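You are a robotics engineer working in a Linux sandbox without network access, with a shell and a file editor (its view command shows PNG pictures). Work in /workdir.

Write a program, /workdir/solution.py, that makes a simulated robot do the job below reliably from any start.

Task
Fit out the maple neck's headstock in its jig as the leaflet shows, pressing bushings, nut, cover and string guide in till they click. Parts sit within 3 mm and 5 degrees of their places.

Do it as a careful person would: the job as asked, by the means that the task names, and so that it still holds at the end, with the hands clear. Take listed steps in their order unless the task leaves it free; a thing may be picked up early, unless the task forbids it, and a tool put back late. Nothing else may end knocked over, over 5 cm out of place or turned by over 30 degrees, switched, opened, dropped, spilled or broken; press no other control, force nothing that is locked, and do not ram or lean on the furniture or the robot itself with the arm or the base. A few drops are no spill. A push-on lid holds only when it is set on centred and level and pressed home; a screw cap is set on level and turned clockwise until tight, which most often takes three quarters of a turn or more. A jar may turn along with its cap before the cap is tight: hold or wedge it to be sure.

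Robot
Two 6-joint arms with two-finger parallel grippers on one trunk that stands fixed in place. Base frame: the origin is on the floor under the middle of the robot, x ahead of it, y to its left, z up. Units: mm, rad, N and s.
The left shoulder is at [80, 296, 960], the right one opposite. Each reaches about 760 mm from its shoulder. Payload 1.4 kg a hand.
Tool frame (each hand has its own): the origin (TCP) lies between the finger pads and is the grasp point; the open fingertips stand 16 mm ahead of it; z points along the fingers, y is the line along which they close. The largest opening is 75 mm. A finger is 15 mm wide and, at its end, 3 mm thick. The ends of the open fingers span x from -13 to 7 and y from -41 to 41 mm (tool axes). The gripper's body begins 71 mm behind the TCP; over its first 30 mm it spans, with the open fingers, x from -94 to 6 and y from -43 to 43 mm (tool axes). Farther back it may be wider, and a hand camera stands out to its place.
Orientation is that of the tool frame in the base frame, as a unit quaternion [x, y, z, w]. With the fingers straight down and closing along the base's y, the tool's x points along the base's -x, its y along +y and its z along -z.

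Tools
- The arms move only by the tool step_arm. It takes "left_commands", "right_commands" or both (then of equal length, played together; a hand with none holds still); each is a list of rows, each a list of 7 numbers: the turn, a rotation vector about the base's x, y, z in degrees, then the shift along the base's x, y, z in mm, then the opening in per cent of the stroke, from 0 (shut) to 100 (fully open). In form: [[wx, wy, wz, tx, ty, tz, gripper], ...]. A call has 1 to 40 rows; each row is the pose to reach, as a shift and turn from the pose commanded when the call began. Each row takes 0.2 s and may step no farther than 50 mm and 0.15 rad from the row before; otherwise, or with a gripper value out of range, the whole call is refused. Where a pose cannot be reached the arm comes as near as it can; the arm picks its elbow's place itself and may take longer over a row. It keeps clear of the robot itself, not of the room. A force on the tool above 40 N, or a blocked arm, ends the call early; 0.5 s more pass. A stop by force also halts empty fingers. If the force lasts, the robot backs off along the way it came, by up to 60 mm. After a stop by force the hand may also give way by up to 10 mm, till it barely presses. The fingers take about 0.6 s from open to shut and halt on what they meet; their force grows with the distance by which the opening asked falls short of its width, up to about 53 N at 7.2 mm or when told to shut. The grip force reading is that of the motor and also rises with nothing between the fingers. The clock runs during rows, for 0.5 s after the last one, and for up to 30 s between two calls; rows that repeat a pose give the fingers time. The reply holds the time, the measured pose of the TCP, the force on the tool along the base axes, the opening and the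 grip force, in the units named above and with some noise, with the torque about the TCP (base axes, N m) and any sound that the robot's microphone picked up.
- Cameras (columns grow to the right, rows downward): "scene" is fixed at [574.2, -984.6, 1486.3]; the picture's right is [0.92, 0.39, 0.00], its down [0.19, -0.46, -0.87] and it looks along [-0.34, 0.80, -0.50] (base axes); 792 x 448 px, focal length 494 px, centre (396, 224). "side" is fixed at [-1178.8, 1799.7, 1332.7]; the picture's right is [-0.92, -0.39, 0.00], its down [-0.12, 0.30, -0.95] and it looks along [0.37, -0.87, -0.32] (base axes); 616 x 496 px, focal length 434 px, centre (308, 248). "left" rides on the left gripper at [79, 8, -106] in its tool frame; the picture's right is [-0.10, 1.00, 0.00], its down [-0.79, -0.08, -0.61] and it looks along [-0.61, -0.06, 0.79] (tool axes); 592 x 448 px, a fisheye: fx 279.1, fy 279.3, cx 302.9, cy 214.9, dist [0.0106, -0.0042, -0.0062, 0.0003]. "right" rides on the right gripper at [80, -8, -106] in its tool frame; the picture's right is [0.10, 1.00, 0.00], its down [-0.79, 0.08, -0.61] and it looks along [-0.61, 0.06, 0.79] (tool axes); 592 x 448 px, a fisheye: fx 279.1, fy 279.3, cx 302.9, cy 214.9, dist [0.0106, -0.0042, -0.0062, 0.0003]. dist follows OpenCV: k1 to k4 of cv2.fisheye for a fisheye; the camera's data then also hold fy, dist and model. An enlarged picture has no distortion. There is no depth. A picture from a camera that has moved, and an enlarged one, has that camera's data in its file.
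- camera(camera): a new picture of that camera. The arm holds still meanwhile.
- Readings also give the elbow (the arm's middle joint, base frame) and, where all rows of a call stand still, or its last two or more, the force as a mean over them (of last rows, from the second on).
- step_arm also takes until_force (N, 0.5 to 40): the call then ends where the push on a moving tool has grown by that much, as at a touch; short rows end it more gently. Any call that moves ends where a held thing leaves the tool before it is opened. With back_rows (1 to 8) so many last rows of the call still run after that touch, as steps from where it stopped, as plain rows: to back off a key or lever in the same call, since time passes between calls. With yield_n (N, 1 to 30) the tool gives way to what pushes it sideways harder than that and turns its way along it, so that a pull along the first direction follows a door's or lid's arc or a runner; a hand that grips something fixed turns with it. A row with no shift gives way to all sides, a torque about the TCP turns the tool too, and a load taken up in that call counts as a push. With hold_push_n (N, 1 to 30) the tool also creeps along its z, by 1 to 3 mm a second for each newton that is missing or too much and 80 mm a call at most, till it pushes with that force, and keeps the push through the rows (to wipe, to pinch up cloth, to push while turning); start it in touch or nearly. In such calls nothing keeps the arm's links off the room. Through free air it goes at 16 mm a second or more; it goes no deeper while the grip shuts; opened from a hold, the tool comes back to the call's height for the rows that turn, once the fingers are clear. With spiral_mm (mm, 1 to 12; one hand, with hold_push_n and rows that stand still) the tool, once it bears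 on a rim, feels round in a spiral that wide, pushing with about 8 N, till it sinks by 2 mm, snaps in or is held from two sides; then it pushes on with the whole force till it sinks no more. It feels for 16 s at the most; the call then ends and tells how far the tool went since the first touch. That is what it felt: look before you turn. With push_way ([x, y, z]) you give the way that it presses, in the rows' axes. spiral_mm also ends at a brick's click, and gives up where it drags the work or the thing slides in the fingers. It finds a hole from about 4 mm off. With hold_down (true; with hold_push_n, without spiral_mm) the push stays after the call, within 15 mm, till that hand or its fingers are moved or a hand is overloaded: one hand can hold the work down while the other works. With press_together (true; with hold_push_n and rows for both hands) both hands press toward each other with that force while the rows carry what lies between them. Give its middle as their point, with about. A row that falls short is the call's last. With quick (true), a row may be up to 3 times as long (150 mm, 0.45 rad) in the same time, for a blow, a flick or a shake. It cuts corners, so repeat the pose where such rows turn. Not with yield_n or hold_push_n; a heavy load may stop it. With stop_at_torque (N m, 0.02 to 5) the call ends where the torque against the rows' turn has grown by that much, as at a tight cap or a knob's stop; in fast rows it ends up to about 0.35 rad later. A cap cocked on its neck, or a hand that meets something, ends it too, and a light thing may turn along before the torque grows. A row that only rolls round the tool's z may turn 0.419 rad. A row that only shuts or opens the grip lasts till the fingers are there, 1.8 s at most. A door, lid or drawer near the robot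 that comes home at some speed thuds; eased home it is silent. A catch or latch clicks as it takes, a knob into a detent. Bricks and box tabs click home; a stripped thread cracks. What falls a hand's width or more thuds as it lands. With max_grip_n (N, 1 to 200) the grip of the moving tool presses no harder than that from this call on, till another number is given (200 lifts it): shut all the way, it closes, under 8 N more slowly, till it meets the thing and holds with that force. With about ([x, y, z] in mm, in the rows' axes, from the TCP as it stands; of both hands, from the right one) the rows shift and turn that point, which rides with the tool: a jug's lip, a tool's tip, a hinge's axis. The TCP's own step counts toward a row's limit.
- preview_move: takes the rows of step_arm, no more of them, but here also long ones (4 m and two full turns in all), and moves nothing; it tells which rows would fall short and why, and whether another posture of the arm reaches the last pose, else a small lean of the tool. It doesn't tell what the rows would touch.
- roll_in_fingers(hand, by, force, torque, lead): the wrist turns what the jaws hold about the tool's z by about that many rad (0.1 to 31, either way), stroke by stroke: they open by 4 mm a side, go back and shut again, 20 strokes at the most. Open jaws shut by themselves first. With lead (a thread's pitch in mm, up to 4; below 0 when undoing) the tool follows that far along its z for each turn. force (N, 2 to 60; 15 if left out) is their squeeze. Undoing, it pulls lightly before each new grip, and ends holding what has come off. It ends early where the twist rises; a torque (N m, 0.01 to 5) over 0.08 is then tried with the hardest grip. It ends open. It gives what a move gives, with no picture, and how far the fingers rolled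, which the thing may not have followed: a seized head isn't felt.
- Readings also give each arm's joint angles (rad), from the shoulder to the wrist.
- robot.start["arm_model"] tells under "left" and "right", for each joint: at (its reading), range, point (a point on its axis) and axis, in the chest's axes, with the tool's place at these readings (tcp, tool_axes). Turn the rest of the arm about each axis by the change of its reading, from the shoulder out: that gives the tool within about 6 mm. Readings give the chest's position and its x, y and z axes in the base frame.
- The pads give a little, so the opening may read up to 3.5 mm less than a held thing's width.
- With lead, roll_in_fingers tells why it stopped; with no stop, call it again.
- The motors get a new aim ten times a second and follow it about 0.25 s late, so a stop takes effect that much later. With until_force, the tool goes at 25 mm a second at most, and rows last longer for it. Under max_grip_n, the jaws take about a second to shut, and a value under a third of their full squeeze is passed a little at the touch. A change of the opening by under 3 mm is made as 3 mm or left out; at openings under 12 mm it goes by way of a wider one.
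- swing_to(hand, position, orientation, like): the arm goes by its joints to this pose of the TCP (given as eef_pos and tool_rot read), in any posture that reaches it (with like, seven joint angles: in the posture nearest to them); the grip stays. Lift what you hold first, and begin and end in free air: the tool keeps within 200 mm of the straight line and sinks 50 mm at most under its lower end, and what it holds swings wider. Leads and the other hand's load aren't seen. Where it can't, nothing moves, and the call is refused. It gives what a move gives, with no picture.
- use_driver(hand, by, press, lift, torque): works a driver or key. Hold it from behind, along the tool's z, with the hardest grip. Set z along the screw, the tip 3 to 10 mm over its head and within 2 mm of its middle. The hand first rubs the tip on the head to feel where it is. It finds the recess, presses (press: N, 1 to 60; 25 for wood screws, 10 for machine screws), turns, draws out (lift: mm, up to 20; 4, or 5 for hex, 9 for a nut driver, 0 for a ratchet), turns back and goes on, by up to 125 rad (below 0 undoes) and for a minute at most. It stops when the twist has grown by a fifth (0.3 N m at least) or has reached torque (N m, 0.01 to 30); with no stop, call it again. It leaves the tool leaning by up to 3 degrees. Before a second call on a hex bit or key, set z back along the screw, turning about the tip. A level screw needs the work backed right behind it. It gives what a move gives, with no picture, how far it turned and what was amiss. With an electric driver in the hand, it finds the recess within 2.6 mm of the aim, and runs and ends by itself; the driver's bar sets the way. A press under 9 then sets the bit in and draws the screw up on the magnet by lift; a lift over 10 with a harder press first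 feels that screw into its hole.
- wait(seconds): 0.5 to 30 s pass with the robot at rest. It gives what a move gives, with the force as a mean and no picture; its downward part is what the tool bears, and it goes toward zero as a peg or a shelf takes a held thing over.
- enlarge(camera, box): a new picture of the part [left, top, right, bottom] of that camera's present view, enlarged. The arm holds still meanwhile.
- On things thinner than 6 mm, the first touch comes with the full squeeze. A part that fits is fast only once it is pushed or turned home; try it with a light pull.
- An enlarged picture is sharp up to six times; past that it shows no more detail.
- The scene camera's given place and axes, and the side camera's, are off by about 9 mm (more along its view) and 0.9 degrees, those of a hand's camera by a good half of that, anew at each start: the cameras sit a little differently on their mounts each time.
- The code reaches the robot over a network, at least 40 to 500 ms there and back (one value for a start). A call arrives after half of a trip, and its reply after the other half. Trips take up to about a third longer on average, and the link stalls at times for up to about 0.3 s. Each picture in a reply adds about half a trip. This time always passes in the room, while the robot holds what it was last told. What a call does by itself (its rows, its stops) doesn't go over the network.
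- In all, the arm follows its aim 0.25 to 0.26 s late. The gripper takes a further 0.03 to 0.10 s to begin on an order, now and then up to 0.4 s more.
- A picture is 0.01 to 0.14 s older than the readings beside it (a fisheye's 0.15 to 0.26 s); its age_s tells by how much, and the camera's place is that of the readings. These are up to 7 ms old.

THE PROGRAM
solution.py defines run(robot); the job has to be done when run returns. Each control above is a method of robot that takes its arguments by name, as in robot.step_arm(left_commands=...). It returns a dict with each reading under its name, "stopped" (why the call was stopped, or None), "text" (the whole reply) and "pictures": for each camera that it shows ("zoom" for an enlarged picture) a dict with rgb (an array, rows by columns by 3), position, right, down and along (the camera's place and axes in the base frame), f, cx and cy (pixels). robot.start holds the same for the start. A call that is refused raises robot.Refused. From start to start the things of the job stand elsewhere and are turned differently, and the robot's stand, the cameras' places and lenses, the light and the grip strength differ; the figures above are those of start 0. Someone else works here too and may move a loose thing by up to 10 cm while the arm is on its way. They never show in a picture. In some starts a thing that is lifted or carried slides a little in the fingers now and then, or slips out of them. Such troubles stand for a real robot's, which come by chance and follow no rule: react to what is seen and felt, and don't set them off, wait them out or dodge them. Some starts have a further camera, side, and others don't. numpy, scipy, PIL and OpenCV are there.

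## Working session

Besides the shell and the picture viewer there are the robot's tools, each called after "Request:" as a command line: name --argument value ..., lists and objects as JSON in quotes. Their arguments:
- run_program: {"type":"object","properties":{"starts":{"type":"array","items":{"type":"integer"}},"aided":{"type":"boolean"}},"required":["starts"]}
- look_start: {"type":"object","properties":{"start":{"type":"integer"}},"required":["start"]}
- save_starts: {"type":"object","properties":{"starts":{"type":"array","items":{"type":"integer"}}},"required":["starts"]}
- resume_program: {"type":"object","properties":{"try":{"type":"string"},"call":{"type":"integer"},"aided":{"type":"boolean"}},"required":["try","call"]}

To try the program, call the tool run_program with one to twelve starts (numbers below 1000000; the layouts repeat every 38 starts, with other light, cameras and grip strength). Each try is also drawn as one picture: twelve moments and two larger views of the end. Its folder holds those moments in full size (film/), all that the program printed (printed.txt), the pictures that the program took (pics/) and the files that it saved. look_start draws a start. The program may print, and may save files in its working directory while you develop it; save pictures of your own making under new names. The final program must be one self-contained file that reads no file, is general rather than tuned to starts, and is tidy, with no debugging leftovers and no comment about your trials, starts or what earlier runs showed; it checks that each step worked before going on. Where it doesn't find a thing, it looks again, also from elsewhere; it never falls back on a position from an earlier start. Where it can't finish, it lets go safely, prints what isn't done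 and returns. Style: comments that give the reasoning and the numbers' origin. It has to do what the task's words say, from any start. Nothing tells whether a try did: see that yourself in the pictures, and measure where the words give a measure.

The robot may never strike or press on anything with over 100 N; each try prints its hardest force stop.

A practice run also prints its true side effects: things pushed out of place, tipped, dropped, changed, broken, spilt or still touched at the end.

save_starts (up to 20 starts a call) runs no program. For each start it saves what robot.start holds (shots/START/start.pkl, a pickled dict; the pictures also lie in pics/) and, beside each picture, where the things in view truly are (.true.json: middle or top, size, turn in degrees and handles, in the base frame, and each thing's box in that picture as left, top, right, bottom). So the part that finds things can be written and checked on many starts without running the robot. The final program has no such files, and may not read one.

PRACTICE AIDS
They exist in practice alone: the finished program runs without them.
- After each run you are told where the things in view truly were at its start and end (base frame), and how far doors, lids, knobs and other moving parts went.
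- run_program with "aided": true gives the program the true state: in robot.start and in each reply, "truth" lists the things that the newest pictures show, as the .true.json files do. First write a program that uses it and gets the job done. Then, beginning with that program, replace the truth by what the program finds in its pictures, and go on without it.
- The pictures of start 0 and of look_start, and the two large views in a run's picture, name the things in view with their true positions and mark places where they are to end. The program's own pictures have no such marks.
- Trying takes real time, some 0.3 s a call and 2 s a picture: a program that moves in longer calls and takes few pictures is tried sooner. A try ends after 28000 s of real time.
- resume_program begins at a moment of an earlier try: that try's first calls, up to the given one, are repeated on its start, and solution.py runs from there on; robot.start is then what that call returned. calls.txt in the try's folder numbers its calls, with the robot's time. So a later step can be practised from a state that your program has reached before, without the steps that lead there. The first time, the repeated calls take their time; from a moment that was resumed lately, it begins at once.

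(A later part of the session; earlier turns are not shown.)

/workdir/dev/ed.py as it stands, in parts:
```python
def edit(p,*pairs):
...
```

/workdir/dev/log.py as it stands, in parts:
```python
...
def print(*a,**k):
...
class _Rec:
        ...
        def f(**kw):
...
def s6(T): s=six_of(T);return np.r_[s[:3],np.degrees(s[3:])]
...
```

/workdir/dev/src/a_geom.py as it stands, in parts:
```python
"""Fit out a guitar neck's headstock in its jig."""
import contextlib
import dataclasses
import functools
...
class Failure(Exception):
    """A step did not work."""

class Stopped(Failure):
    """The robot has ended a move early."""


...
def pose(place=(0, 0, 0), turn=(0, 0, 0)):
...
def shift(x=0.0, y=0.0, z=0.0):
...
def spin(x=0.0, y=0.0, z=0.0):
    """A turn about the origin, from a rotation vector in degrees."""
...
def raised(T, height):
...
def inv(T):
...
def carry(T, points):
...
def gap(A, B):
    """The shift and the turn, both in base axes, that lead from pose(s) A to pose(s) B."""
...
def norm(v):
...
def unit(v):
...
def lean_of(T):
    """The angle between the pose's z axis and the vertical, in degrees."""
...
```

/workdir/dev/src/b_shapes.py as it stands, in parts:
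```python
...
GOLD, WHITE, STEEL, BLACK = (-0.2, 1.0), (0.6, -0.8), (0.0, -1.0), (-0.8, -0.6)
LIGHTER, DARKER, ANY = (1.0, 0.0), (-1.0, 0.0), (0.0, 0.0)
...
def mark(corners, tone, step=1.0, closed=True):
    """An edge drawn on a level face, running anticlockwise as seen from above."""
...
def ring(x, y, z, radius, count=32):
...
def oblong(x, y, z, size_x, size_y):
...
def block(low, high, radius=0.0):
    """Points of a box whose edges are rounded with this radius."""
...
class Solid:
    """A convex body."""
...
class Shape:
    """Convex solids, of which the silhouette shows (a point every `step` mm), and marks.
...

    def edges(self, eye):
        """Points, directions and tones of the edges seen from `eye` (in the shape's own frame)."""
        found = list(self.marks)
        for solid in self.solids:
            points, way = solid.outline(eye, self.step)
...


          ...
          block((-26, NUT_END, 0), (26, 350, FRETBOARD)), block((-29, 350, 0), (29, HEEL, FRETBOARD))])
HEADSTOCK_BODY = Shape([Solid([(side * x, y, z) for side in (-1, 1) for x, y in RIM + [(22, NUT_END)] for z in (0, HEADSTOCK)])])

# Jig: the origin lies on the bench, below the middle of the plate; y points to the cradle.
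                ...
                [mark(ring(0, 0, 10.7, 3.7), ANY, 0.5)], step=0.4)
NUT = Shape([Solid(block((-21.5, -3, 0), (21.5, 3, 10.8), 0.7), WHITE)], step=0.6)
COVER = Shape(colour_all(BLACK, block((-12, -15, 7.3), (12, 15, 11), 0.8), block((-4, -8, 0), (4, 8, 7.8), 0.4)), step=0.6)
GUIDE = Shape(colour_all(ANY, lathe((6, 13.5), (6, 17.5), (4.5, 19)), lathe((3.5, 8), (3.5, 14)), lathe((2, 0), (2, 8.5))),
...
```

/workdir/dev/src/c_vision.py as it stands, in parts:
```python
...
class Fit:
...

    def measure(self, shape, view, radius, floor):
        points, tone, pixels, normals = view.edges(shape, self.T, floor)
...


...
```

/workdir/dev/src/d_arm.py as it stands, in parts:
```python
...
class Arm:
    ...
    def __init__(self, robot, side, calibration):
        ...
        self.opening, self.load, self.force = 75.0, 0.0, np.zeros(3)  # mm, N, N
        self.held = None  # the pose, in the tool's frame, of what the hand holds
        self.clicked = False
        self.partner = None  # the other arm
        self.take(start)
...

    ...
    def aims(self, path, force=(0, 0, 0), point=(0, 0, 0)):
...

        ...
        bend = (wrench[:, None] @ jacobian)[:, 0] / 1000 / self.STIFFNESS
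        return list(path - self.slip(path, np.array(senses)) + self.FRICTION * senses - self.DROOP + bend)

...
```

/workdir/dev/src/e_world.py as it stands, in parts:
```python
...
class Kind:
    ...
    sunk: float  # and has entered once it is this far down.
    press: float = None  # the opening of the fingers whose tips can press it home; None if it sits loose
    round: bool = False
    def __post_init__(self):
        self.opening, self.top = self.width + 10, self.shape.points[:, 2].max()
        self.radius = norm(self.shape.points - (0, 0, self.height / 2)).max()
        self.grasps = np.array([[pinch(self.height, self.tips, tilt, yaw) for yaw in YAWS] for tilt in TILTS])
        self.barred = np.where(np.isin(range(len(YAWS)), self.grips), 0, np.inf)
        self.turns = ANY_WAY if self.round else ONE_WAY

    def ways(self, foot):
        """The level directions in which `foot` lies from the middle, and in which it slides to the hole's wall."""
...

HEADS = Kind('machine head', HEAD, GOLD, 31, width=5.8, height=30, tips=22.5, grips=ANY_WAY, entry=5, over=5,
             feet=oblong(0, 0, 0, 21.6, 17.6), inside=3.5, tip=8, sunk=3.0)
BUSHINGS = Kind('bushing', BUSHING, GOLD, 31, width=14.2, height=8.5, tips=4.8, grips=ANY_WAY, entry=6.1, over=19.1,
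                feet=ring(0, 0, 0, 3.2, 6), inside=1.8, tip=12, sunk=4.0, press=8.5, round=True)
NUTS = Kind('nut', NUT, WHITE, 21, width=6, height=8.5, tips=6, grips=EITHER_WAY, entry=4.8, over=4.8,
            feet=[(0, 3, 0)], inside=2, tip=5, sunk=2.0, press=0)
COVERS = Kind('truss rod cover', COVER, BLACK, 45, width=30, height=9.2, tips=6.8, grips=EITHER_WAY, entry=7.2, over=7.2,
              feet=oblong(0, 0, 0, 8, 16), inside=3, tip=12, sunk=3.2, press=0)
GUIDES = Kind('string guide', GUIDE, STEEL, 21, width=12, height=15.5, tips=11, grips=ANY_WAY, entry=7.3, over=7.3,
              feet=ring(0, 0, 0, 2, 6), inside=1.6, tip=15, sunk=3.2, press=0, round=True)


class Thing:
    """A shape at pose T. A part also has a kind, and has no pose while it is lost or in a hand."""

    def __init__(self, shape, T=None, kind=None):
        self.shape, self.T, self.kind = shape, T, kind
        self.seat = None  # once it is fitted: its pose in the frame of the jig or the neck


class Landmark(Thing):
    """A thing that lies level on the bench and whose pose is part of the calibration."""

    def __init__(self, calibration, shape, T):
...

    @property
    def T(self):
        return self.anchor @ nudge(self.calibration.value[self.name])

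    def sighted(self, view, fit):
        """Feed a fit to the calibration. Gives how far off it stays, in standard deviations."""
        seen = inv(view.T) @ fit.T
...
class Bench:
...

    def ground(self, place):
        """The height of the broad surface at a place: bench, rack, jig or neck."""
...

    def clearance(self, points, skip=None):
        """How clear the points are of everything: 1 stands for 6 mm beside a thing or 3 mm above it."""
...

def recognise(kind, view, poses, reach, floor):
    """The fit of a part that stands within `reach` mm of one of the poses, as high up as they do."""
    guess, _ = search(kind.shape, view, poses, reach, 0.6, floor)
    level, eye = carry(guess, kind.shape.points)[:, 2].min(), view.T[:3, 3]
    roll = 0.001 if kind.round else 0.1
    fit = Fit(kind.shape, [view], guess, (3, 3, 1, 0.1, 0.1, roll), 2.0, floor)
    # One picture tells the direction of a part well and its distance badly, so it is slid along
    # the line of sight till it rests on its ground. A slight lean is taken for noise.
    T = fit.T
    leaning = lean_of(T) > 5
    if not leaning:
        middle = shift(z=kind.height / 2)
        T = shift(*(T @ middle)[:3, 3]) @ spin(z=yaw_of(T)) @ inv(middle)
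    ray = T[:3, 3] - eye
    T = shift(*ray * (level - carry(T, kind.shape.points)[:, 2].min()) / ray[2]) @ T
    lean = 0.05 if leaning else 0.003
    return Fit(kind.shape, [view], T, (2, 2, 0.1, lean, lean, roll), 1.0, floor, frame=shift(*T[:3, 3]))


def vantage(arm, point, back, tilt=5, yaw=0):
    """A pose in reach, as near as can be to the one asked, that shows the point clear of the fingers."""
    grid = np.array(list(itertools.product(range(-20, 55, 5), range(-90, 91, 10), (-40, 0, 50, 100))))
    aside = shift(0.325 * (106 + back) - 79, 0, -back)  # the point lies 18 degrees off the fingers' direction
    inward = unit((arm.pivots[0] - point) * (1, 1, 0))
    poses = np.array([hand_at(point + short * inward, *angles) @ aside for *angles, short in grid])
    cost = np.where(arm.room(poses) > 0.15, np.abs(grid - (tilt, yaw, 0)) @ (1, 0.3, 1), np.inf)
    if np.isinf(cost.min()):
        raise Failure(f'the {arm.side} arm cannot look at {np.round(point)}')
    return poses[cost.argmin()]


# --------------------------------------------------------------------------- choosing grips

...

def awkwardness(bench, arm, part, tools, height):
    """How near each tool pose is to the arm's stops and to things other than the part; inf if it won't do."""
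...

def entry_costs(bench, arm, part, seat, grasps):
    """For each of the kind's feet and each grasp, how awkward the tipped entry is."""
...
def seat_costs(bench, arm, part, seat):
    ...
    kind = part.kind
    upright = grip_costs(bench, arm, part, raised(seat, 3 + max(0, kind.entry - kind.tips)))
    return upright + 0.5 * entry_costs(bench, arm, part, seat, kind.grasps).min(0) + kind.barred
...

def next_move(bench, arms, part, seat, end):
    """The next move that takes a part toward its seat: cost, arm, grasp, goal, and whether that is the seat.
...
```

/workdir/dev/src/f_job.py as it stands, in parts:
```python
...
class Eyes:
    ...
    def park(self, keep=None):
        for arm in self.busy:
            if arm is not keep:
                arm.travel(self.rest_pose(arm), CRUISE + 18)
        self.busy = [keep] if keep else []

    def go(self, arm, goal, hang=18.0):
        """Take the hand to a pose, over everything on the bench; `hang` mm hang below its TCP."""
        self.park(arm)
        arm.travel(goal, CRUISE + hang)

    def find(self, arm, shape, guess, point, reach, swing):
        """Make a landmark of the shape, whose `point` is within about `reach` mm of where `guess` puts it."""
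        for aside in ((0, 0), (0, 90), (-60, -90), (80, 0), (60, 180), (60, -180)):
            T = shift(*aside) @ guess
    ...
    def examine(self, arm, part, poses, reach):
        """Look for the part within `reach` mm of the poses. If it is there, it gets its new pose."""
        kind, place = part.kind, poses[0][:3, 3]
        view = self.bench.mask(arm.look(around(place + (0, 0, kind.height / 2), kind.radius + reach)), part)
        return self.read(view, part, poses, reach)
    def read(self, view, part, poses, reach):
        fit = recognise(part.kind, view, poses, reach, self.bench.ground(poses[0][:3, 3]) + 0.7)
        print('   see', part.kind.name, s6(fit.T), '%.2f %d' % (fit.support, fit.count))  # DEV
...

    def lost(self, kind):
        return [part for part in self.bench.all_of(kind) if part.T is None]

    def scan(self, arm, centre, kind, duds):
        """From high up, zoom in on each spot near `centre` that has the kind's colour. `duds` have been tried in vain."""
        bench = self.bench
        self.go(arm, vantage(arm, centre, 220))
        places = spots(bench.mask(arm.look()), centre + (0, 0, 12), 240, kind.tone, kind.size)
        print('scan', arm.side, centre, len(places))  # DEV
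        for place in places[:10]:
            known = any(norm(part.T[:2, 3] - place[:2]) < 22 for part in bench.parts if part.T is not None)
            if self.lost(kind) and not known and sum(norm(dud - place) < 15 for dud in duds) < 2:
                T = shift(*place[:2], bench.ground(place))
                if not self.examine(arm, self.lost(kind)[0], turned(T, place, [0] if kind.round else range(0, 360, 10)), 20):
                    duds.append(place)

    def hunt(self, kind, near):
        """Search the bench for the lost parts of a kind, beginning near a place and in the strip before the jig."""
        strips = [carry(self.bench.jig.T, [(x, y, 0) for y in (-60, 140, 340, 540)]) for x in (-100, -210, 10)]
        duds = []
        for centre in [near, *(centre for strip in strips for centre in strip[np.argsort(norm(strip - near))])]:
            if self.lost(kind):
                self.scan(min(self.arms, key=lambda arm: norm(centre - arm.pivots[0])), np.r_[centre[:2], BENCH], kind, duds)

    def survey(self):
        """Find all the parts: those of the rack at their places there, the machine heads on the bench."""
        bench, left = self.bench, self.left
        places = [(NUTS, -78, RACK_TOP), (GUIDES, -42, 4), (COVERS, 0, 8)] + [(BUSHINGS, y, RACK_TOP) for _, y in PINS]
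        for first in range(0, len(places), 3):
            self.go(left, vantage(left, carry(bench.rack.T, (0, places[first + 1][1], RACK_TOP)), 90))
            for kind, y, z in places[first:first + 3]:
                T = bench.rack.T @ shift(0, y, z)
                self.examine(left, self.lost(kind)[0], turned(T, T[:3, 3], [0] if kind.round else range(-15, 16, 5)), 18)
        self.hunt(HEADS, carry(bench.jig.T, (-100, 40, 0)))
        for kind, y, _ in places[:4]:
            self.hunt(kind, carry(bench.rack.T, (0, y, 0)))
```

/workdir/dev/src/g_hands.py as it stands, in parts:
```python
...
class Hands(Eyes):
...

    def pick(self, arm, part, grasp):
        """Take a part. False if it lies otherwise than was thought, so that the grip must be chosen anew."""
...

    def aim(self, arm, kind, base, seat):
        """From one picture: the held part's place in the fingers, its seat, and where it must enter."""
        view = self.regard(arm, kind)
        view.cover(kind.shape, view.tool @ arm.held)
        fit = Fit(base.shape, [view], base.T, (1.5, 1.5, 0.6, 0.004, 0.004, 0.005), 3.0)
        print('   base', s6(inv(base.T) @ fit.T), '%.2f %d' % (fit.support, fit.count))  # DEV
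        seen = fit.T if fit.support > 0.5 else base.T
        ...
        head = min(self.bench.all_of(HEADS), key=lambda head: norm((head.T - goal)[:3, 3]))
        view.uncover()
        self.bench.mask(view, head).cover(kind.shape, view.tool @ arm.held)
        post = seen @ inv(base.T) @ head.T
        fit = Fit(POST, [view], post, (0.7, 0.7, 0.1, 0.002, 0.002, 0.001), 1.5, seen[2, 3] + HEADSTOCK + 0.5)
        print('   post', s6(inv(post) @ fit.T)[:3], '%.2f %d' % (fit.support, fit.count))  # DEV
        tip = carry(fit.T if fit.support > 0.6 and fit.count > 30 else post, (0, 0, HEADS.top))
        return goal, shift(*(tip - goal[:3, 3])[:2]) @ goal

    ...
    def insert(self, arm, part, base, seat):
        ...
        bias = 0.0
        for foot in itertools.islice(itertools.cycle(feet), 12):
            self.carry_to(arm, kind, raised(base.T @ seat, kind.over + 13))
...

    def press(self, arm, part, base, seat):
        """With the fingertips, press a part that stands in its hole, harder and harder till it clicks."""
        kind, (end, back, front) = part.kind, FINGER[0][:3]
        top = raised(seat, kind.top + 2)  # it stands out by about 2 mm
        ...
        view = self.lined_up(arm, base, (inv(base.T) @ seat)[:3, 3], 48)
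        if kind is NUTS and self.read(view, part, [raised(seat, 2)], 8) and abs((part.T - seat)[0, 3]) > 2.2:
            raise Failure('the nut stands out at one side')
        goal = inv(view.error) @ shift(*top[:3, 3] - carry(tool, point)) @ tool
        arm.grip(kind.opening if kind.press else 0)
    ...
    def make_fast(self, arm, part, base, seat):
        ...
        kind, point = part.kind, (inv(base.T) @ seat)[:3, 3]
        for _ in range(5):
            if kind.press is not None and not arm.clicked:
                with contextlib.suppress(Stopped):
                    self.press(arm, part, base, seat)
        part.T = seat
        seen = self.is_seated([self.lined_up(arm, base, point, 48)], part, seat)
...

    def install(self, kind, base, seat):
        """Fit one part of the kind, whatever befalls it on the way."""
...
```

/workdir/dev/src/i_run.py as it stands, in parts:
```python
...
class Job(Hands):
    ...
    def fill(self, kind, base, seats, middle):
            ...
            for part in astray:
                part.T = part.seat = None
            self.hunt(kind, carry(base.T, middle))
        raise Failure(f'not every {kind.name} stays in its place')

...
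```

View /workdir/v/a.png

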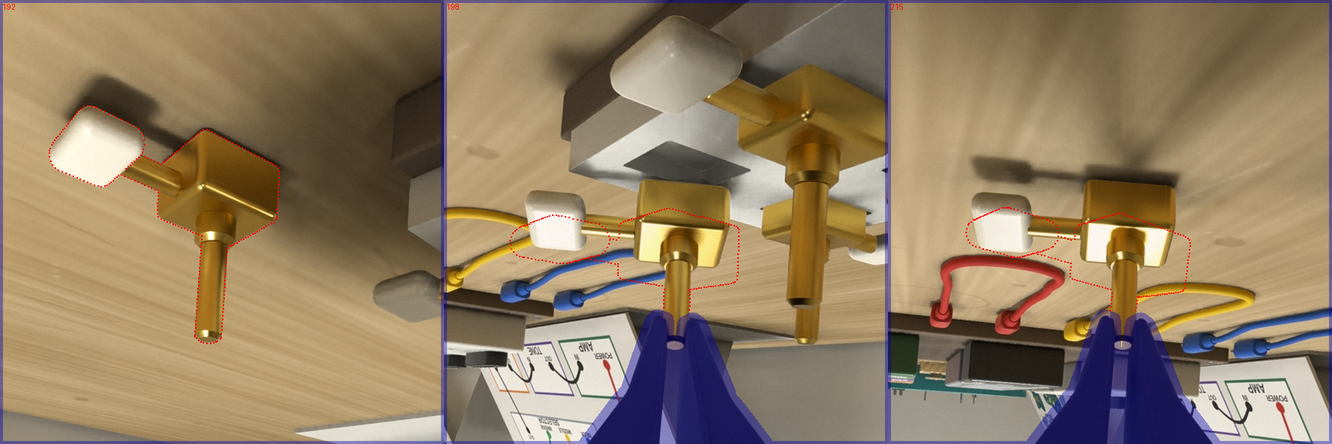

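```bash
cd /workdir && python3 - <<'E'
exec(open('/workdir/dev/ed.py').read())
edit('a_geom.py',("import contextlib\n","import collections\nimport contextlib\n"))
edit('b_shapes.py',
("        found = list(self.marks)\n","        found = [edge for edge in self.marks if edge[0][0, 2] < eye[2] or not self.solids]\n"),
("""    def edges(self, eye):""","""    def bottom(self, T):
        \"\"\"The height of its lowest point at pose(s) T.\"\"\"
        return (T[..., 2, :3] @ self.points.T).min(-1) + T[..., 2, 3]

    def holds_any(self, points):
        return any(((points @ solid.planes[:, :3].T + solid.planes[:, 3]).max(1) < 0).any() for solid in self.solids)

    def edges(self, eye):"""),
("HEADSTOCK_BODY = Shape([Solid([(side * x, y, z) for side in (-1, 1) for x, y in RIM + [(22, NUT_END)] for z in (0, HEADSTOCK)])])\n",""),
("NUT = Shape([Solid(block((-21.5, -3, 0), (21.5, 3, 10.8), 0.7), WHITE)], step=0.6)",
 "NUT = Shape([Solid(block((-21.5, -3, 0), (21.5, 3, 10.8), 0.7), WHITE)],\n            [mark(oblong(x, 0, 10.8, 0.9, 4.6), DARKER, 1.1) for x in np.arange(-17.5, 18, 7)], step=0.6)"))
edit('c_vision.py',
("""    def measure(self, shape, view, radius, floor):""","""    @property
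    def merit(self):
        \"\"\"Edges found less edges missed, to compare poses that show different edges.\"\"\"
        return self.count * (2 * self.support - 1)

    def measure(self, shape, view, radius, floor):"""))
edit('d_arm.py',
("""        self.held = None  # the pose, in the tool's frame, of what the hand holds
""","""        self.held = None  # the pose, in the tool's frame, of what the hand holds
        self.part, self.pinched = None, 0.0  # that part, and the opening that was read on it
"""),
("        return list(path - self.slip(path, np.array(senses)) + self.FRICTION * senses - self.DROOP + bend)",
 "        aims = path - self.slip(path, np.array(senses)) + self.FRICTION * senses - self.DROOP + bend\n        return list(np.clip(aims, *(self.limits + (0.01, -0.01)).T))"))
edit('e_world.py',
("""    press: float = None  # the opening""","""    falls: list  # the turns (degrees about x and y) after which it can also lie on level ground
    holds: list  # where it can be pinched then: height, width, and along which axis (None: any across z)
    press: float = None  # the opening"""),
("""        self.opening, self.top = self.width + 10, self.shape.points[:, 2].max()
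        self.radius = norm(self.shape.points - (0, 0, self.height / 2)).max()
""","""        self.opening, self.top = self.width + 10, self.shape.points[:, 2].max()
        self.middle = np.array([0, 0, self.height / 2])
        self.radius = norm(self.shape.points - self.middle).max()
        self.rests = [spin(*turn) @ shift(*-self.middle) for turn in [(0, 0)] + self.falls]
        self.rests = [raised(T, -self.shape.bottom(T)) for T in self.rests]
"""),
("""    def ways(self, foot):""","""    def yaws(self, T, span=180):
        \"\"\"The turns about the vertical that are worth trying when looking for it near pose T.\"\"\"
        return [0] if self.round and abs(T[2, 2]) > 0.99 else sorted(range(-span, span + 1, 10), key=abs)

    def ways(self, foot):"""),
(("HEADS = Kind(","class Thing:"),'''HEADS = Kind('machine head', HEAD, GOLD, 31, width=5.8, height=30, tips=22.5, grips=ANY_WAY, entry=5, over=5,
             feet=oblong(0, 0, 0, 21.6, 17.6), inside=3.5, tip=8, sunk=3.0, holds=[(30, 5.8, None)],
             falls=[(90, 0), (-90, 0), (102, 0), (-102, 0), (0, -90), (0, -106), (0, 140)])
BUSHINGS = Kind('bushing', BUSHING, GOLD, 31, width=14.2, height=8.5, tips=4.8, grips=ANY_WAY, entry=6.1, over=19.1,
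                feet=ring(0, 0, 0, 3.2, 6), inside=1.8, tip=12, sunk=4.0, press=8.5, round=True,
                falls=[(0, 69), (0, 90), (0, 180)], holds=[(8.5, 14.2, None), (1.5, 9.5, None)])
NUTS = Kind('nut', NUT, WHITE, 21, width=6, height=8.5, tips=6, grips=EITHER_WAY, entry=4.8, over=4.8,
            feet=[(0, 3, 0)], inside=2, tip=5, sunk=2.0, press=0,
            falls=[(90, 0), (180, 0)], holds=[(7, 43, 0), (4, 43, 0)])
COVERS = Kind('truss rod cover', COVER, BLACK, 45, width=30, height=9.2, tips=6.8, grips=EITHER_WAY, entry=7.2, over=7.2,
              feet=oblong(0, 0, 0, 8, 16), inside=3, tip=12, sunk=3.2, press=0,
              falls=[(0, 43), (47, 0), (0, 90), (0, 180)], holds=[(9.2, 30, 1), (9.2, 24, 0), (1.5, 16, 1)])
GUIDES = Kind('string guide', GUIDE, STEEL, 21, width=12, height=15.5, tips=11, grips=ANY_WAY, entry=7.3, over=7.3,
              feet=ring(0, 0, 0, 2, 6), inside=1.6, tip=15, sunk=3.2, press=0, round=True,
              falls=[(0, 74), (0, 90), (0, 180)], holds=[(15.5, 12, None), (3, 4, None)])


'''),
("""        self.seat = None  # once it is fitted: its pose in the frame of the jig or the neck
""","""        self.seat = None  # once it is fitted: its pose in the frame of the jig or the neck
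        self.last = self.bound = None  # the place where it got lost, and the seat that it was bound for

    def lose(self, place):
        self.T, self.seat, self.last = None, None, np.array(place)
"""),
(("    def ground(self, place):","    def clearance("),'''    def surfaces(self):
        """The broad surfaces of rack, jig and neck: height, pose and body. Pins and leaflet bear nothing."""
        return [(carry(thing.T, body)[:, 2].max(), thing.T, body) for thing in self.things() if thing not in self.parts
                for body in thing.shape.bulk if 10 < np.ptp(body[:, 0]) < 100]

    def ground(self, places):
        """The height of the topmost surface at the place(s)."""
        return np.max([np.where(self.beside(places, T, body) < 0, height, BENCH) for height, T, body in self.surfaces()], 0)

    def is_ground(self, level, place, within):
        return np.any(np.abs(self.ground(np.vstack([place, ring(*place, within, 8)])) - level) < 1)

'''),
(("def recognise(","def vantage("),'''def recognise(kind, view, poses, reach, floor):
    """The fit of a part that lies within `reach` mm of one of the poses, as high up as they do."""
    shape = kind.shape
    guess, _ = search(shape, view, poses, reach, 0.6, floor)
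    yaw = 0.1 if len(kind.yaws(guess)) > 1 else 0.001
    T = Fit(shape, [view], guess, (3, 3, 1, 0.1, 0.1, yaw), 2.0, floor, frame=shift(*guess[:3, 3])).T
    # One picture tells the direction of a part well and its distance badly, so it is slid along
    # the line of sight till it rests on its ground. A lean of under 5 degrees is taken for noise.
    turn, middle = gap(guess, T)[3:], carry(T, kind.middle)
    leaning = norm(turn[:2]) > 0.09
    if not leaning:
        T = pose(turn=turn * (0, 0, 1)) @ guess
        T = shift(*middle - carry(T, kind.middle)) @ T
    ray = middle - view.T[:3, 3]
    T = shift(*ray * (shape.bottom(guess) - shape.bottom(T)) / ray[2]) @ T
    lean = 0.05 if leaning else 0.003
    return Fit(shape, [view], T, (2, 2, 0.1, lean, lean, yaw), 1.0, floor, frame=shift(*T[:3, 3]))


def guesses(bench, kind, view, place, reach, rests):
    """Fits of a part near the line of sight through `place`: in each of these rests, on each ground there."""
    eye, fits = view.T[:3, 3], []
    for level in {BENCH} | {round(height) for height, _, _ in bench.surfaces()}:
        spot = eye + (place - eye) * (level + 6 - eye[2]) / (place[2] - eye[2])
        for rest in rests if bench.is_ground(level, spot, 0.7 * reach) else []:
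            fit = recognise(kind, view, turned(shift(*spot[:2], level) @ rest, spot, kind.yaws(rest)), reach, level + 0.7)
            if fit.count > 40 and bench.is_ground(level, carry(fit.T, kind.middle), 4):
                fits.append(fit)
    return sorted(fits, key=lambda fit: -fit.merit)


'''),
(("def awkwardness(","def entry_costs("),'''ROOMY = 19  # mm; the fingers open so much wider than what they take, as a landing hand swings by up to 6 mm
Move = collections.namedtuple('Move', 'cost arm grasp width goal last')  # last: the goal is the seat


def awkwardness(bench, arm, part, tools, height, opening=None):
    """How near each tool pose is to the arm's stops and to things other than the part; inf if it won't do."""
    room = np.minimum(arm.room(tools), arm.room(raised(tools, max(0, CRUISE - height) + 10)))
    clear = np.zeros(room.shape)
    if room.max() > 0.04:
        reached, points = tools[room > 0.04], hand_points(opening or part.kind.opening)
        points = points @ np.swapaxes(reached[:, :3, :3], 1, 2) + reached[:, None, :3, 3]
        clear[room > 0.04] = bench.clearance(points, part).min(1)
    return np.where(clear > 0.15, 3 * np.maximum(0, 1 - room / 0.25) ** 2 + 3 * np.maximum(0, 1 - clear) ** 2, np.inf)


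def grip_costs(bench, arm, part, T, spare=ROOMY):
    """For each of the kind's grips, how bad it is with the part at T and the fingers open by `spare` mm."""
    tools = T @ part.kind.grasps
    tilt = np.degrees(np.arcsin(-tools[..., 2, 0]))  # a level camera judges distance badly
    lean = np.degrees(np.arcsin(tools[..., 2, 1]))
    facing = np.cross(tools[..., :3, 1], (0, 0, 1))[..., :2] @ unit(T[:2, 3] - arm.pivots[0, :2])  # 1: straight out
    cost = awkwardness(bench, arm, part, tools, T[2, 3], part.kind.width + spare)
    cost += ((tilt - 5) / 40) ** 2 + (lean / 25) ** 2 + 0.15 * (1 - facing)
    return np.where(tools[..., 2, 2] < -0.5, cost, np.inf)


'''),
("raised(seat, 3 + max(0, kind.entry - kind.tips)))","raised(seat, 3 + max(0, kind.entry - kind.tips)), 10)"),
(("def next_move(",None),'''def handover_spots(bench, arms, part):
    """Free spots on the bench, the handiest for all these arms first. An arm is most at ease 380 mm out."""
    spots = bench.free_spots()
    reach = np.max([np.abs(norm(spots[:, :2] - arm.pivots[0, :2]) - 380) for arm in arms], 0)
    return spots[np.argsort(reach + 0.1 * norm(spots - part.T[:3, 3]))]


def standing_moves(bench, arms, part, seat, end):
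    """The moves that take a standing part toward its seat.

    Only the first arm reaches the seats, at the costs `end`. A part that it can't bring there in one go is first
    set down on the bench, by either arm, where and how it suits.
    """
    kind, first = part.kind, arms[0]
    take = {arm: grip_costs(bench, arm, part, part.T) + kind.barred for arm in arms}
    cost, turn, index = match(take[first], end, kind.turns)
    yield Move(cost, first, kind.grasps[index], kind.width, seat @ spin(z=YAWS[turn]), True)
    detour = 1.2 if kind is not COVERS else 2.5  # the cost of handling it twice; the cover tips over easily
    if cost > detour + end.min() and kind is not GUIDES:  # the guide doesn't stand on its pin
        for arm in (arm for arm in arms if take[arm].min() < np.inf):
            for spot in handover_spots(bench, (first, arm), part)[:6:3]:
                there = {a: grip_costs(bench, a, part, shift(*spot)) for a in {first, arm}}
                for turn in ANY_WAY:
                    onward = match(np.roll(there[first], -turn, 1) + kind.barred, end, kind.turns)[0]
                    cost, _, index = match(take[arm], there[arm], [turn])
                    goal = shift(*spot) @ spin(z=YAWS[turn])
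                    yield Move(cost + onward + detour, arm, kind.grasps[index], kind.width, goal, False)


def fallen_grasps(part, height, width, axis):
    """The grasps that pinch a fallen part along a level line, at one of its kind's holds."""
    T, shape = part.T, part.shape
    point = carry(T, (0, 0, height))
    line = unit(np.cross(T[:3, 2], DOWN) + (0, 0.02, 0)) if axis is None else T[:3, axis]
    yaw, dip = np.degrees(np.arctan2(line[1], line[0])), min(4, point[2] - shape.bottom(T) - 1.2)
    grasps = [inv(T) @ shift(*point) @ pinch(0, -dip, tilt, yaw + side) for tilt in TILTS for side in (-90, 90)]
    return np.array([grasp for grasp in grasps
                     if abs(line[2]) < 0.25 and not shape.holds_any(carry(grasp, hand_points(width + 10)))])


def righting_moves(bench, arms, part, seat):
    """The moves for a part that has fallen over: it is taken with the hand tilted one way, and put down tilted the other.

    That turns it by some 80 degrees at most. Let go of within 12 degrees of upright, it stands.
    Otherwise it falls again, but onto a better side or in a handier place.
    """
    kind = part.kind
    for arm, (height, width, axis) in itertools.product(arms, kind.holds):
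        grasps = fallen_grasps(part, height, width, axis)
        take = awkwardness(bench, arm, part, part.T @ grasps, part.T[2, 3], width + ROOMY) if len(grasps) else [np.inf]
        if np.isinf(np.min(take)):
            continue
        grasps, take = grasps[take < np.inf], take[take < np.inf] + 0.5 * (width != kind.width)
        spot = handover_spots(bench, (arms[0], arm), part)[0]
        out = unit(spot[:2] - arms[0].pivots[0, :2])
        bearing = np.degrees(np.arctan2(*(spot - arm.pivots[0])[1::-1]))
        hands = np.array([hand_at(spot, tilt, bearing + yaw) for tilt in TILTS for yaw in (0, -60, 60)])
        goals = hands[:, None] @ np.linalg.inv(grasps)
        goals[..., 2, 3] += spot[2] - part.shape.bottom(goals)
        lean, top = np.degrees(np.arccos(np.clip(goals[..., 2, 2], -1, 1))), goals[..., :2, 2] @ out
        if kind is GUIDES:  # it doesn't stand. With its top pointing outward, it can be taken straight to its hole.
            rest = 10 + np.abs(lean - 80) / 10 - 2 * top
        else:
            rest = np.where(lean < 12, lean / 10, 8 + lean / 20)
        cost = take + rest + awkwardness(bench, arm, part, goals @ grasps, spot[2], width + 10)
        index = np.unravel_index(cost.argmin(), cost.shape)
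        yield Move(cost[index], arm, grasps[index[1]], width, goals[index], False)
        if kind is GUIDES and arm is arms[0] and width == kind.width:
            goals = np.array([seat @ spin(z=yaw) for yaw in YAWS])
            cost = take + awkwardness(bench, arm, part, raised(goals, 3)[:, None] @ grasps, seat[2, 3])
            cost += 0.5 * np.array([entry_costs(bench, arm, part, goal, grasps).min(0) for goal in goals])
            index = np.unravel_index(cost.argmin(), cost.shape)
            yield Move(cost[index], arm, grasps[index[1]], width, goals[index[0]], True)


def next_move(bench, arms, part, seat, end):
    """The best next move toward its seat for a loose part; one of infinite cost if there is none."""
    standing = lean_of(part.T) < 25
    moves = standing_moves(bench, arms, part, seat, end) if standing else righting_moves(bench, arms, part, seat)
    return min(moves, key=lambda move: move.cost, default=Move(np.inf, *[None] * 5))
'''))
edit('f_job.py',
("place + (0, 0, kind.height / 2), kind.radius + reach)), part)","place, kind.radius + reach)), part)"),
("kind, place = part.kind, poses[0][:3, 3]\n        view","kind, place = part.kind, carry(poses[0], part.kind.middle)\n        view"),
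("        fit = recognise(part.kind, view, poses, reach, self.bench.ground(poses[0][:3, 3]) + 0.7)",
 "        floor = min(self.bench.ground(carry(poses[0], part.kind.middle)), part.shape.bottom(poses[0]) + part.kind.entry + 1)\n        fit = recognise(part.kind, view, poses, reach, floor + 0.7)"),
(("    def lost(self, kind):","    def survey(self):"),'''    def lost(self, kind):
        return [part for part in self.bench.all_of(kind) if part.T is None]

    def inspect(self, arm, part, place):
        """Look closely at a doubtful find from two sides. A part shows at one pose in both views; a pattern doesn't."""
        kind, views, pairs = part.kind, [], []
        for yaw in (-45, 45):
            self.go(arm, vantage(arm, place, 80, 5, yaw))
            views.append(self.bench.mask(arm.look(around(place, kind.radius + 14))))
        for view, other in itertools.permutations(views):
            for fit in guesses(self.bench, kind, view, place, 14, kind.rests)[:3]:
                pairs.append((fit, recognise(kind, other, [fit.T], 3, kind.shape.bottom(fit.T) + 0.7)))
        for pair in sorted(pairs, key=lambda pair: -pair[0].merit - pair[1].merit)[:1]:
            print('   inspect', kind.name, s6(pair[0].T), s6(pair[1].T), 'lean %.0f' % lean_of(pair[0].T), '%.2f %.2f' % (pair[0].support, pair[1].support))  # DEV
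            if min(fit.support for fit in pair) > 0.55 and sum(fit.support for fit in pair) > 1.3:
                part.T = pair[0].T

    def scan(self, arm, centre, kind, duds, tiles):
        """From high up, zoom in on the `tiles` and on each spot near `centre` that has the kind's colour.

        `duds` are the places that have been tried in vain.
        """
        bench, hints = self.bench, []
        self.go(arm, vantage(arm, centre, 220))
        places = spots(bench.mask(arm.look()), centre + (0, 0, 12), 240, kind.tone, kind.size)[:10]
        print('scan', arm.side, centre, len(places))  # DEV
        for count, place in enumerate([*tiles, *places]):
            known = any(norm(part.T[:2, 3] - place[:2]) < 22 for part in bench.parts if part.T is not None)
            if len(self.lost(kind)) <= sum(hint.support > 0.85 for hint in hints):
                break
            if count >= len(tiles) and (known or sum(norm(dud - place) < 15 for dud in duds) > 1):
                continue
            view = bench.mask(arm.look(around(place, kind.radius + 20)))
            fits = guesses(bench, kind, view, place, 20, kind.rests[:1])
            if fits and fits[0].support > 0.75 and fits[0].T[2, 3] < BENCH + 2 and kind in (HEADS, BUSHINGS):
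                self.lost(kind)[0].T = fits[0].T  # standing on the bare bench, these can't be mistaken
                print('   see', kind.name, s6(fits[0].T), '%.2f %d' % (fits[0].support, fits[0].count))  # DEV
                continue
            fits += guesses(bench, kind, view, place, 20, kind.rests[1:])
            hints += sorted((fit for fit in fits if fit.support > 0.5), key=lambda fit: -fit.merit)[:1]
            print('   hint', place, [(carry(f.T, kind.middle).round().tolist(), round(lean_of(f.T)), round(float(f.support), 2)) for f in sorted(fits, key=lambda f: -f.merit)[:2]])  # DEV
            duds.append(place)
        tried = []
        for hint in sorted(hints, key=lambda hint: -hint.support):
            place = carry(hint.T, kind.middle)
            if self.lost(kind) and len(tried) < 4 and all(norm(place - other) > 10 for other in tried):
                tried.append(place)
                with contextlib.suppress(Failure):  # it may be out of reach
                    self.inspect(arm, self.lost(kind)[0], place)

    def hunt(self, kind, near, closely=False):
        """Search the bench for the lost parts of a kind, beginning near a place and in the strip before the jig.

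        Gold hardly stands out on maple, so the first 55 mm round that place can be searched closely, tile by tile.
        """
        strips = [carry(self.bench.jig.T, [(x, y, 0) for y in (-60, 140, 340, 540)]) for x in (-100, -210, 10)]
        tiles = np.vstack([near, ring(*near, 35, 6)])[:7 * closely]
        tiles[:, 2] = self.bench.ground(tiles) + 6
        duds = []
        for centre in [near, *(centre for strip in strips for centre in strip[np.argsort(norm(strip - near))])]:
            if self.lost(kind):
                arm = min(self.arms, key=lambda arm: norm(centre - arm.pivots[0]))
                self.scan(arm, np.r_[centre[:2], BENCH], kind, duds, tiles)
                tiles = []

    def seek(self, kind):
        """Look for the parts of a kind that have just got lost."""
        for part in self.lost(kind):
            if part.last is not None:
                if part.bound is not None and norm((part.last - part.bound[:3, 3])[:2]) < 60:  # it may well stand in its seat
                    self.go(self.right, vantage(self.right, part.bound[:3, 3], 70))
                    self.examine(self.right, part, [raised(part.bound, 0 if kind.press is None else 2)], 6)
                self.hunt(kind, part.last, closely=True)
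                part.last = None

'''),
("turned(T, T[:3, 3], [0] if kind.round else range(-15, 16, 5))","turned(T, T[:3, 3], kind.yaws(T, 10))"))
edit('g_hands.py',
(("    def pick(","    def aim("),'''    def pick(self, part, move):
        """Take a part. False if it lies otherwise than was thought, so that the grip must be chosen anew."""
        kind, thought, arm = part.kind, part.T, move.arm
        arm.opening = move.width + ROOMY
        rise = carry(thought, part.shape.points)[:, 2].max() - carry(thought @ move.grasp, hand_points(0))[:, 2].min()
        self.go(arm, raised(thought @ move.grasp, rise + 25))
        if not self.examine(arm, part, turned(thought, thought[:3, 3], kind.yaws(thought, 10)), 10):
            part.lose(thought[:3, 3])
            raise Failure(f'the {kind.name} is no longer where it was')
        moved = gap(thought, part.T)
        if norm(moved[:3]) > 5 or norm(moved[3:]) > 0.1:
            return False
        goal, point = part.T @ move.grasp, np.array([0, 0, 11])  # between the pads' ends
        arm.part = part
        part.lose(part.T[:3, 3])  # till it is let go of in good order
        arm.move(raised(goal, rise + 3), 12)
        arm.land(goal, point, (1.4, 1.9 if kind is HEADS else 1.2))
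        miss = carry(inv(arm.tool()) @ goal, point) - point
        arm.grip(0)
        print('   grip', miss, arm.width)  # DEV
        if not -2.2 < arm.width - move.width < 1.0:  # the pads give by about 1.2 mm
            raise Failure(f'the {kind.name} is not well in the fingers')
        arm.held = shift(miss[0], 0, miss[2]) @ inv(move.grasp)  # closing has centred it between the fingers
        arm.pinched = arm.width
        arm.move(raised(arm.tool(), 14), 4)
        return True

    @staticmethod
    def check_hold(arm):
        if abs(arm.width - arm.pinched) > 2:
            raise Failure(f'the {arm.part.kind.name} has slipped')

    def carry_to(self, arm, goal):
        tools = np.array([arm.tool(), goal @ inv(arm.held)])
        self.go(arm, tools[1], max(18, *tools[:, 2, 3] - arm.part.shape.bottom(tools @ arm.held)))
        self.check_hold(arm)

    def regard(self, arm):
        """See how the part sits in the fingers. Gives the view, and whether that has shown it."""
        kind = arm.part.kind
        view = self.bench.mask(arm.look(around(carry(arm.tool() @ arm.held, (0, 0, 0)), 48)))
        T, pinched = view.tool @ arm.held, shift(z=kind.height)
        roll = 0.001 if kind.round else 0.05

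        def fit_from(start, spread):
            fit = Fit(kind.shape, [view], start, spread, 2.5, frame=start @ pinched)
            return Fit(kind.shape, [view], fit.T, spread, 1.0, frame=fit.T @ pinched)

        # One picture can't well tell a shift along the fingers from one across them. The height of
        # the grip is known, unless the part has slid down since; so a slide has to fit clearly better.
        kept = fit_from(T, (2, 2, 0.15, 0.06, 0.06, roll))
        print('   held', s6(inv(T @ pinched) @ kept.T @ pinched), '%.2f %d' % (kept.support, kept.count))  # DEV
        slid = [fit_from(raised(T, -drop), (0.6, 0.6, 3, 0.12, 0.12, 2 * roll)) for drop in (0, 3, 6, 9)]
        fit = max([kept] + slid, key=lambda other: other.support + 0.1 * (other is kept))
        print('   SLID', s6(inv(T @ pinched) @ fit.T @ pinched), '%.2f %d' % (fit.support, fit.count)) if fit is not kept else None  # DEV
        if fit.support > 0.5:
            arm.held = inv(view.tool) @ fit.T
        return view, fit.support > 0.4

    @staticmethod
    def let_go(arm, T=None):
        """Open the fingers round a part, which is then at T (None: to be looked for), and back off upward."""
        part = arm.part
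        part.last = carry(arm.tool(), (0, 0, 11))
        arm.ease()
        arm.grip(max(arm.width + 11, part.kind.opening))
        arm.held, arm.part, part.T = None, None, T
        arm.move(raised(arm.tool(), part.kind.top - part.kind.tips + 25), 8)

    def set_down(self, arm, goal):
        self.carry_to(arm, raised(goal, 15))
        _, shown = self.regard(arm)
        arm.push(raised(goal, 3) @ inv(arm.held), (0, 0, 0), arm.held[:3, 3])
        arm.push(goal @ inv(arm.held), 2 * DOWN, arm.held[:3, 3], 3)
        stands = shown and lean_of(goal) < 1 and arm.part.kind is not GUIDES
        self.let_go(arm, shift(*(arm.tool() @ arm.held - goal)[:2, 3]) @ goal if stands else None)

    def put_away(self, arm):
        """After a mishap: free the hand, laying what it still holds on the bench."""
        if arm.held is None or arm.width < 1:
            return self.let_go(arm)
        arm.pinched = arm.width
        arm.move(raised(arm.tool(), 25), 5)
        T, spots = arm.tool() @ arm.held, self.bench.free_spots()
        T = np.eye(4) if lean_of(T) < 25 else shift(*-T[:2, 3], -arm.part.shape.bottom(T)) @ T
        goals = np.array([shift(*spot) @ spin(z=yaw) @ T for spot in spots for yaw in YAWS])
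        cost = awkwardness(self.bench, arm, arm.part, raised(goals, 3) @ inv(arm.held), BENCH)
        self.set_down(arm, goals[(cost + norm(goals[:, :3, 3] - arm.tool()[:3, 3]) / 500).argmin()])

'''),
("""    def aim(self, arm, kind, base, seat):
        \"\"\"From one picture: the held part's place in the fingers, its seat, and where it must enter.\"\"\"
        view = self.regard(arm, kind)
""","""    def aim(self, arm, kind, base, seat):
        \"\"\"From one picture: the held part's place in the fingers, its seat, and where it must enter.\"\"\"
        view, shown = self.regard(arm)
        if not shown:
            raise Failure(f'the {kind.name} has turned in the fingers')
"""),
(("        for foot in itertools.islice(","    def press("),'''        for foot in itertools.islice(itertools.cycle(feet), 7):
            self.carry_to(arm, raised(base.T @ seat, kind.over + 13))
            goal, start = self.aim(arm, kind, base, seat)
            self.enter(arm, kind, start @ shift(bias), foot)
            self.check_hold(arm)
            off = (inv(goal) @ arm.tool() @ arm.held)[:3, 3]
            if kind.over - off[2] < kind.sunk:
                # It rests on the rim, which tells its height in the fingers. The arm gives by 1 mm under this push.
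                arm.held = arm.held @ shift(z=0.7 * np.clip(kind.over - off[2] - 1, -2, 2))
            elif kind is NUTS and abs(off[0]) > 1.3:  # its slot is open at both ends
                bias = np.clip(bias - off[0] / 2, -3, 3)
            elif norm(off[:2]) < 5 and (kind is not BUSHINGS or self.thread(arm, goal)):  # farther out, it is beside its post
                return self.let_go(arm, arm.tool() @ arm.held)
            arm.move(raised(arm.tool(), kind.over + 6 - self.height_over(arm, goal)), 4)
        raise Failure(f'the {kind.name} does not go in')

'''),
("""    def press(self, arm, part, base, seat):
        \"\"\"With the fingertips, press a part that stands in its hole, harder and harder till it clicks.\"\"\"
""","""    def press(self, arm, part, base, seat, again):
        \"\"\"With the fingertips, press a part that stands in its hole, harder and harder till it clicks.\"\"\"
"""),
("""        if kind is NUTS and self.read(view, part, [raised(seat, 2)], 8) and abs((part.T - seat)[0, 3]) > 2.2:
            raise Failure('the nut stands out at one side')
""","""        view.uncover()
        if self.read(self.bench.mask(view, part), part, [raised(seat, 2)], 8):
            if kind is NUTS and abs((part.T - seat)[0, 3]) > 2.2:
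                raise Failure('the nut stands out at one side')
        elif again:
            raise Failure(f'the {kind.name} does not stand in its hole')
"""),
("""        for _ in range(5):
            if kind.press is not None and not arm.clicked:
                with contextlib.suppress(Stopped):
                    self.press(arm, part, base, seat)
""","""        for count in range(4):
            if kind.press is not None and not arm.clicked:
                with contextlib.suppress(Stopped):
                    self.press(arm, part, base, seat, count > 0)
"""),
(("    def install(",None),'''    def plan(self, kind, seat):
        """The part of the kind that is handiest for a seat, and its next move."""
        bench = self.bench
        for again in (False, True):
            loose = [part for part in bench.all_of(kind) if part.seat is None and part.T is not None]
            there = [part for part in loose if norm((part.T - seat)[:2, 3]) < 25]  # one in the way comes first
            costs = seat_costs(bench, self.right, there[0] if there else Thing(kind.shape, kind=kind), seat)
            moves = {part: next_move(bench, self.arms, part, seat, costs) for part in there or loose}
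            if any(move.cost < np.inf for move in moves.values()):
                return min(moves.items(), key=lambda item: item[1].cost)
            if again:
                raise Hopeless(f'no {kind.name} is to be found where the hands can take it')
            for part in moves:
                part.T = None
            self.hunt(kind, seat[:3, 3])

    def carry_out(self, part, move, base):
        """Make a move. True if that has fitted the part."""
        arm = move.arm
        print('move', part.kind.name, s6(part.T), 'cost %.2f' % move.cost, arm.side, s6(move.goal), move.last, 'tilt %.0f lean %.0f' % (lean_of(move.grasp @ spin(y=180)), lean_of(part.T)))  # DEV
        if not self.pick(part, move):
            return False
        if not move.last:
            self.set_down(arm, move.goal)
            return False
        arm.clicked, part.bound, seat = False, move.goal, inv(base.T) @ move.goal
        try:
            self.insert(arm, part, base, seat)
            self.make_fast(arm, part, base, move.goal)
        except Failure:
            if not arm.clicked:
                part.lose(move.goal[:3, 3])
                raise
            if arm.part:  # what has clicked is fast: pulling at it would lift the neck
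                self.let_go(arm)
            part.T = move.goal
        part.seat = seat
        return True

    def install(self, kind, base, seat):
        """Fit one part of the kind, whatever befalls it on the way."""
        mishap = f'the {kind.name} does not lie still'
        for _ in range(14):
            try:
                for arm in self.arms:
                    if arm.part:
                        self.put_away(arm)
                self.seek(kind)
                if self.carry_out(*self.plan(kind, base.T @ seat), base):
                    return
            except Hopeless:
                raise
            except Failure as failure:
                mishap = str(failure)
                print('MISHAP', mishap)  # DEV
        raise Failure(mishap)
'''))
edit('a_geom.py',('''class Stopped(Failure):''','''class Hopeless(Failure):
    """Trying the same again won't help."""


class Stopped(Failure):'''))
edit('i_run.py',("""                part.T = part.seat = None
            self.hunt(kind, carry(base.T, middle))
""","""                part.lose(part.bound[:3, 3])
"""),
(("        for arm in self.busy:\n            with contextlib","        for arm in self.busy:\n            try"),'''        for arm in self.busy:
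            with contextlib.suppress(Failure):
                if arm.part:
                    self.put_away(arm)
            with contextlib.suppress(Failure):
                if arm.held is not None:  # the neck, or a part that could not be carried off: straight down with it
                    place = arm.tool()[:3, 3]
                    hang = place[2] - (arm.tool() @ arm.held)[2, 3]
                    arm.load = 0
                    arm.move(raised(arm.tool(), min(0, self.bench.ground(place) + max(hang, 18) - place[2])), 4)
                    arm.grip(min(arm.width + 16, 75))
                    arm.held = None
'''))
E
sed -n '/def surfaces/,/def clearance/p' dev/src/e_world.py; sh dev/mk.sh
```

```text
    def surfaces(self):
        """The broad surfaces of rack, jig and neck: height, pose and body. Pins and leaflet bear nothing."""
        return [(carry(thing.T, body)[:, 2].max(), thing.T, body) for thing in self.things() if thing not in self.parts
                for body in thing.shape.bulk if 10 < np.ptp(body[:, 0]) < 100]

    def ground(self, places):
        """The height of the topmost surface at the place(s)."""
        return np.max([np.where(self.beside(places, T, body) < 0, height, BENCH) for height, T, body in self.surfaces()], 0)

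    def is_ground(self, level, place, within):
        return np.any(np.abs(self.ground(np.vstack([place, ring(*place, within, 8)])) - level) < 1)

    def clearance(self, points, skip=None):
```

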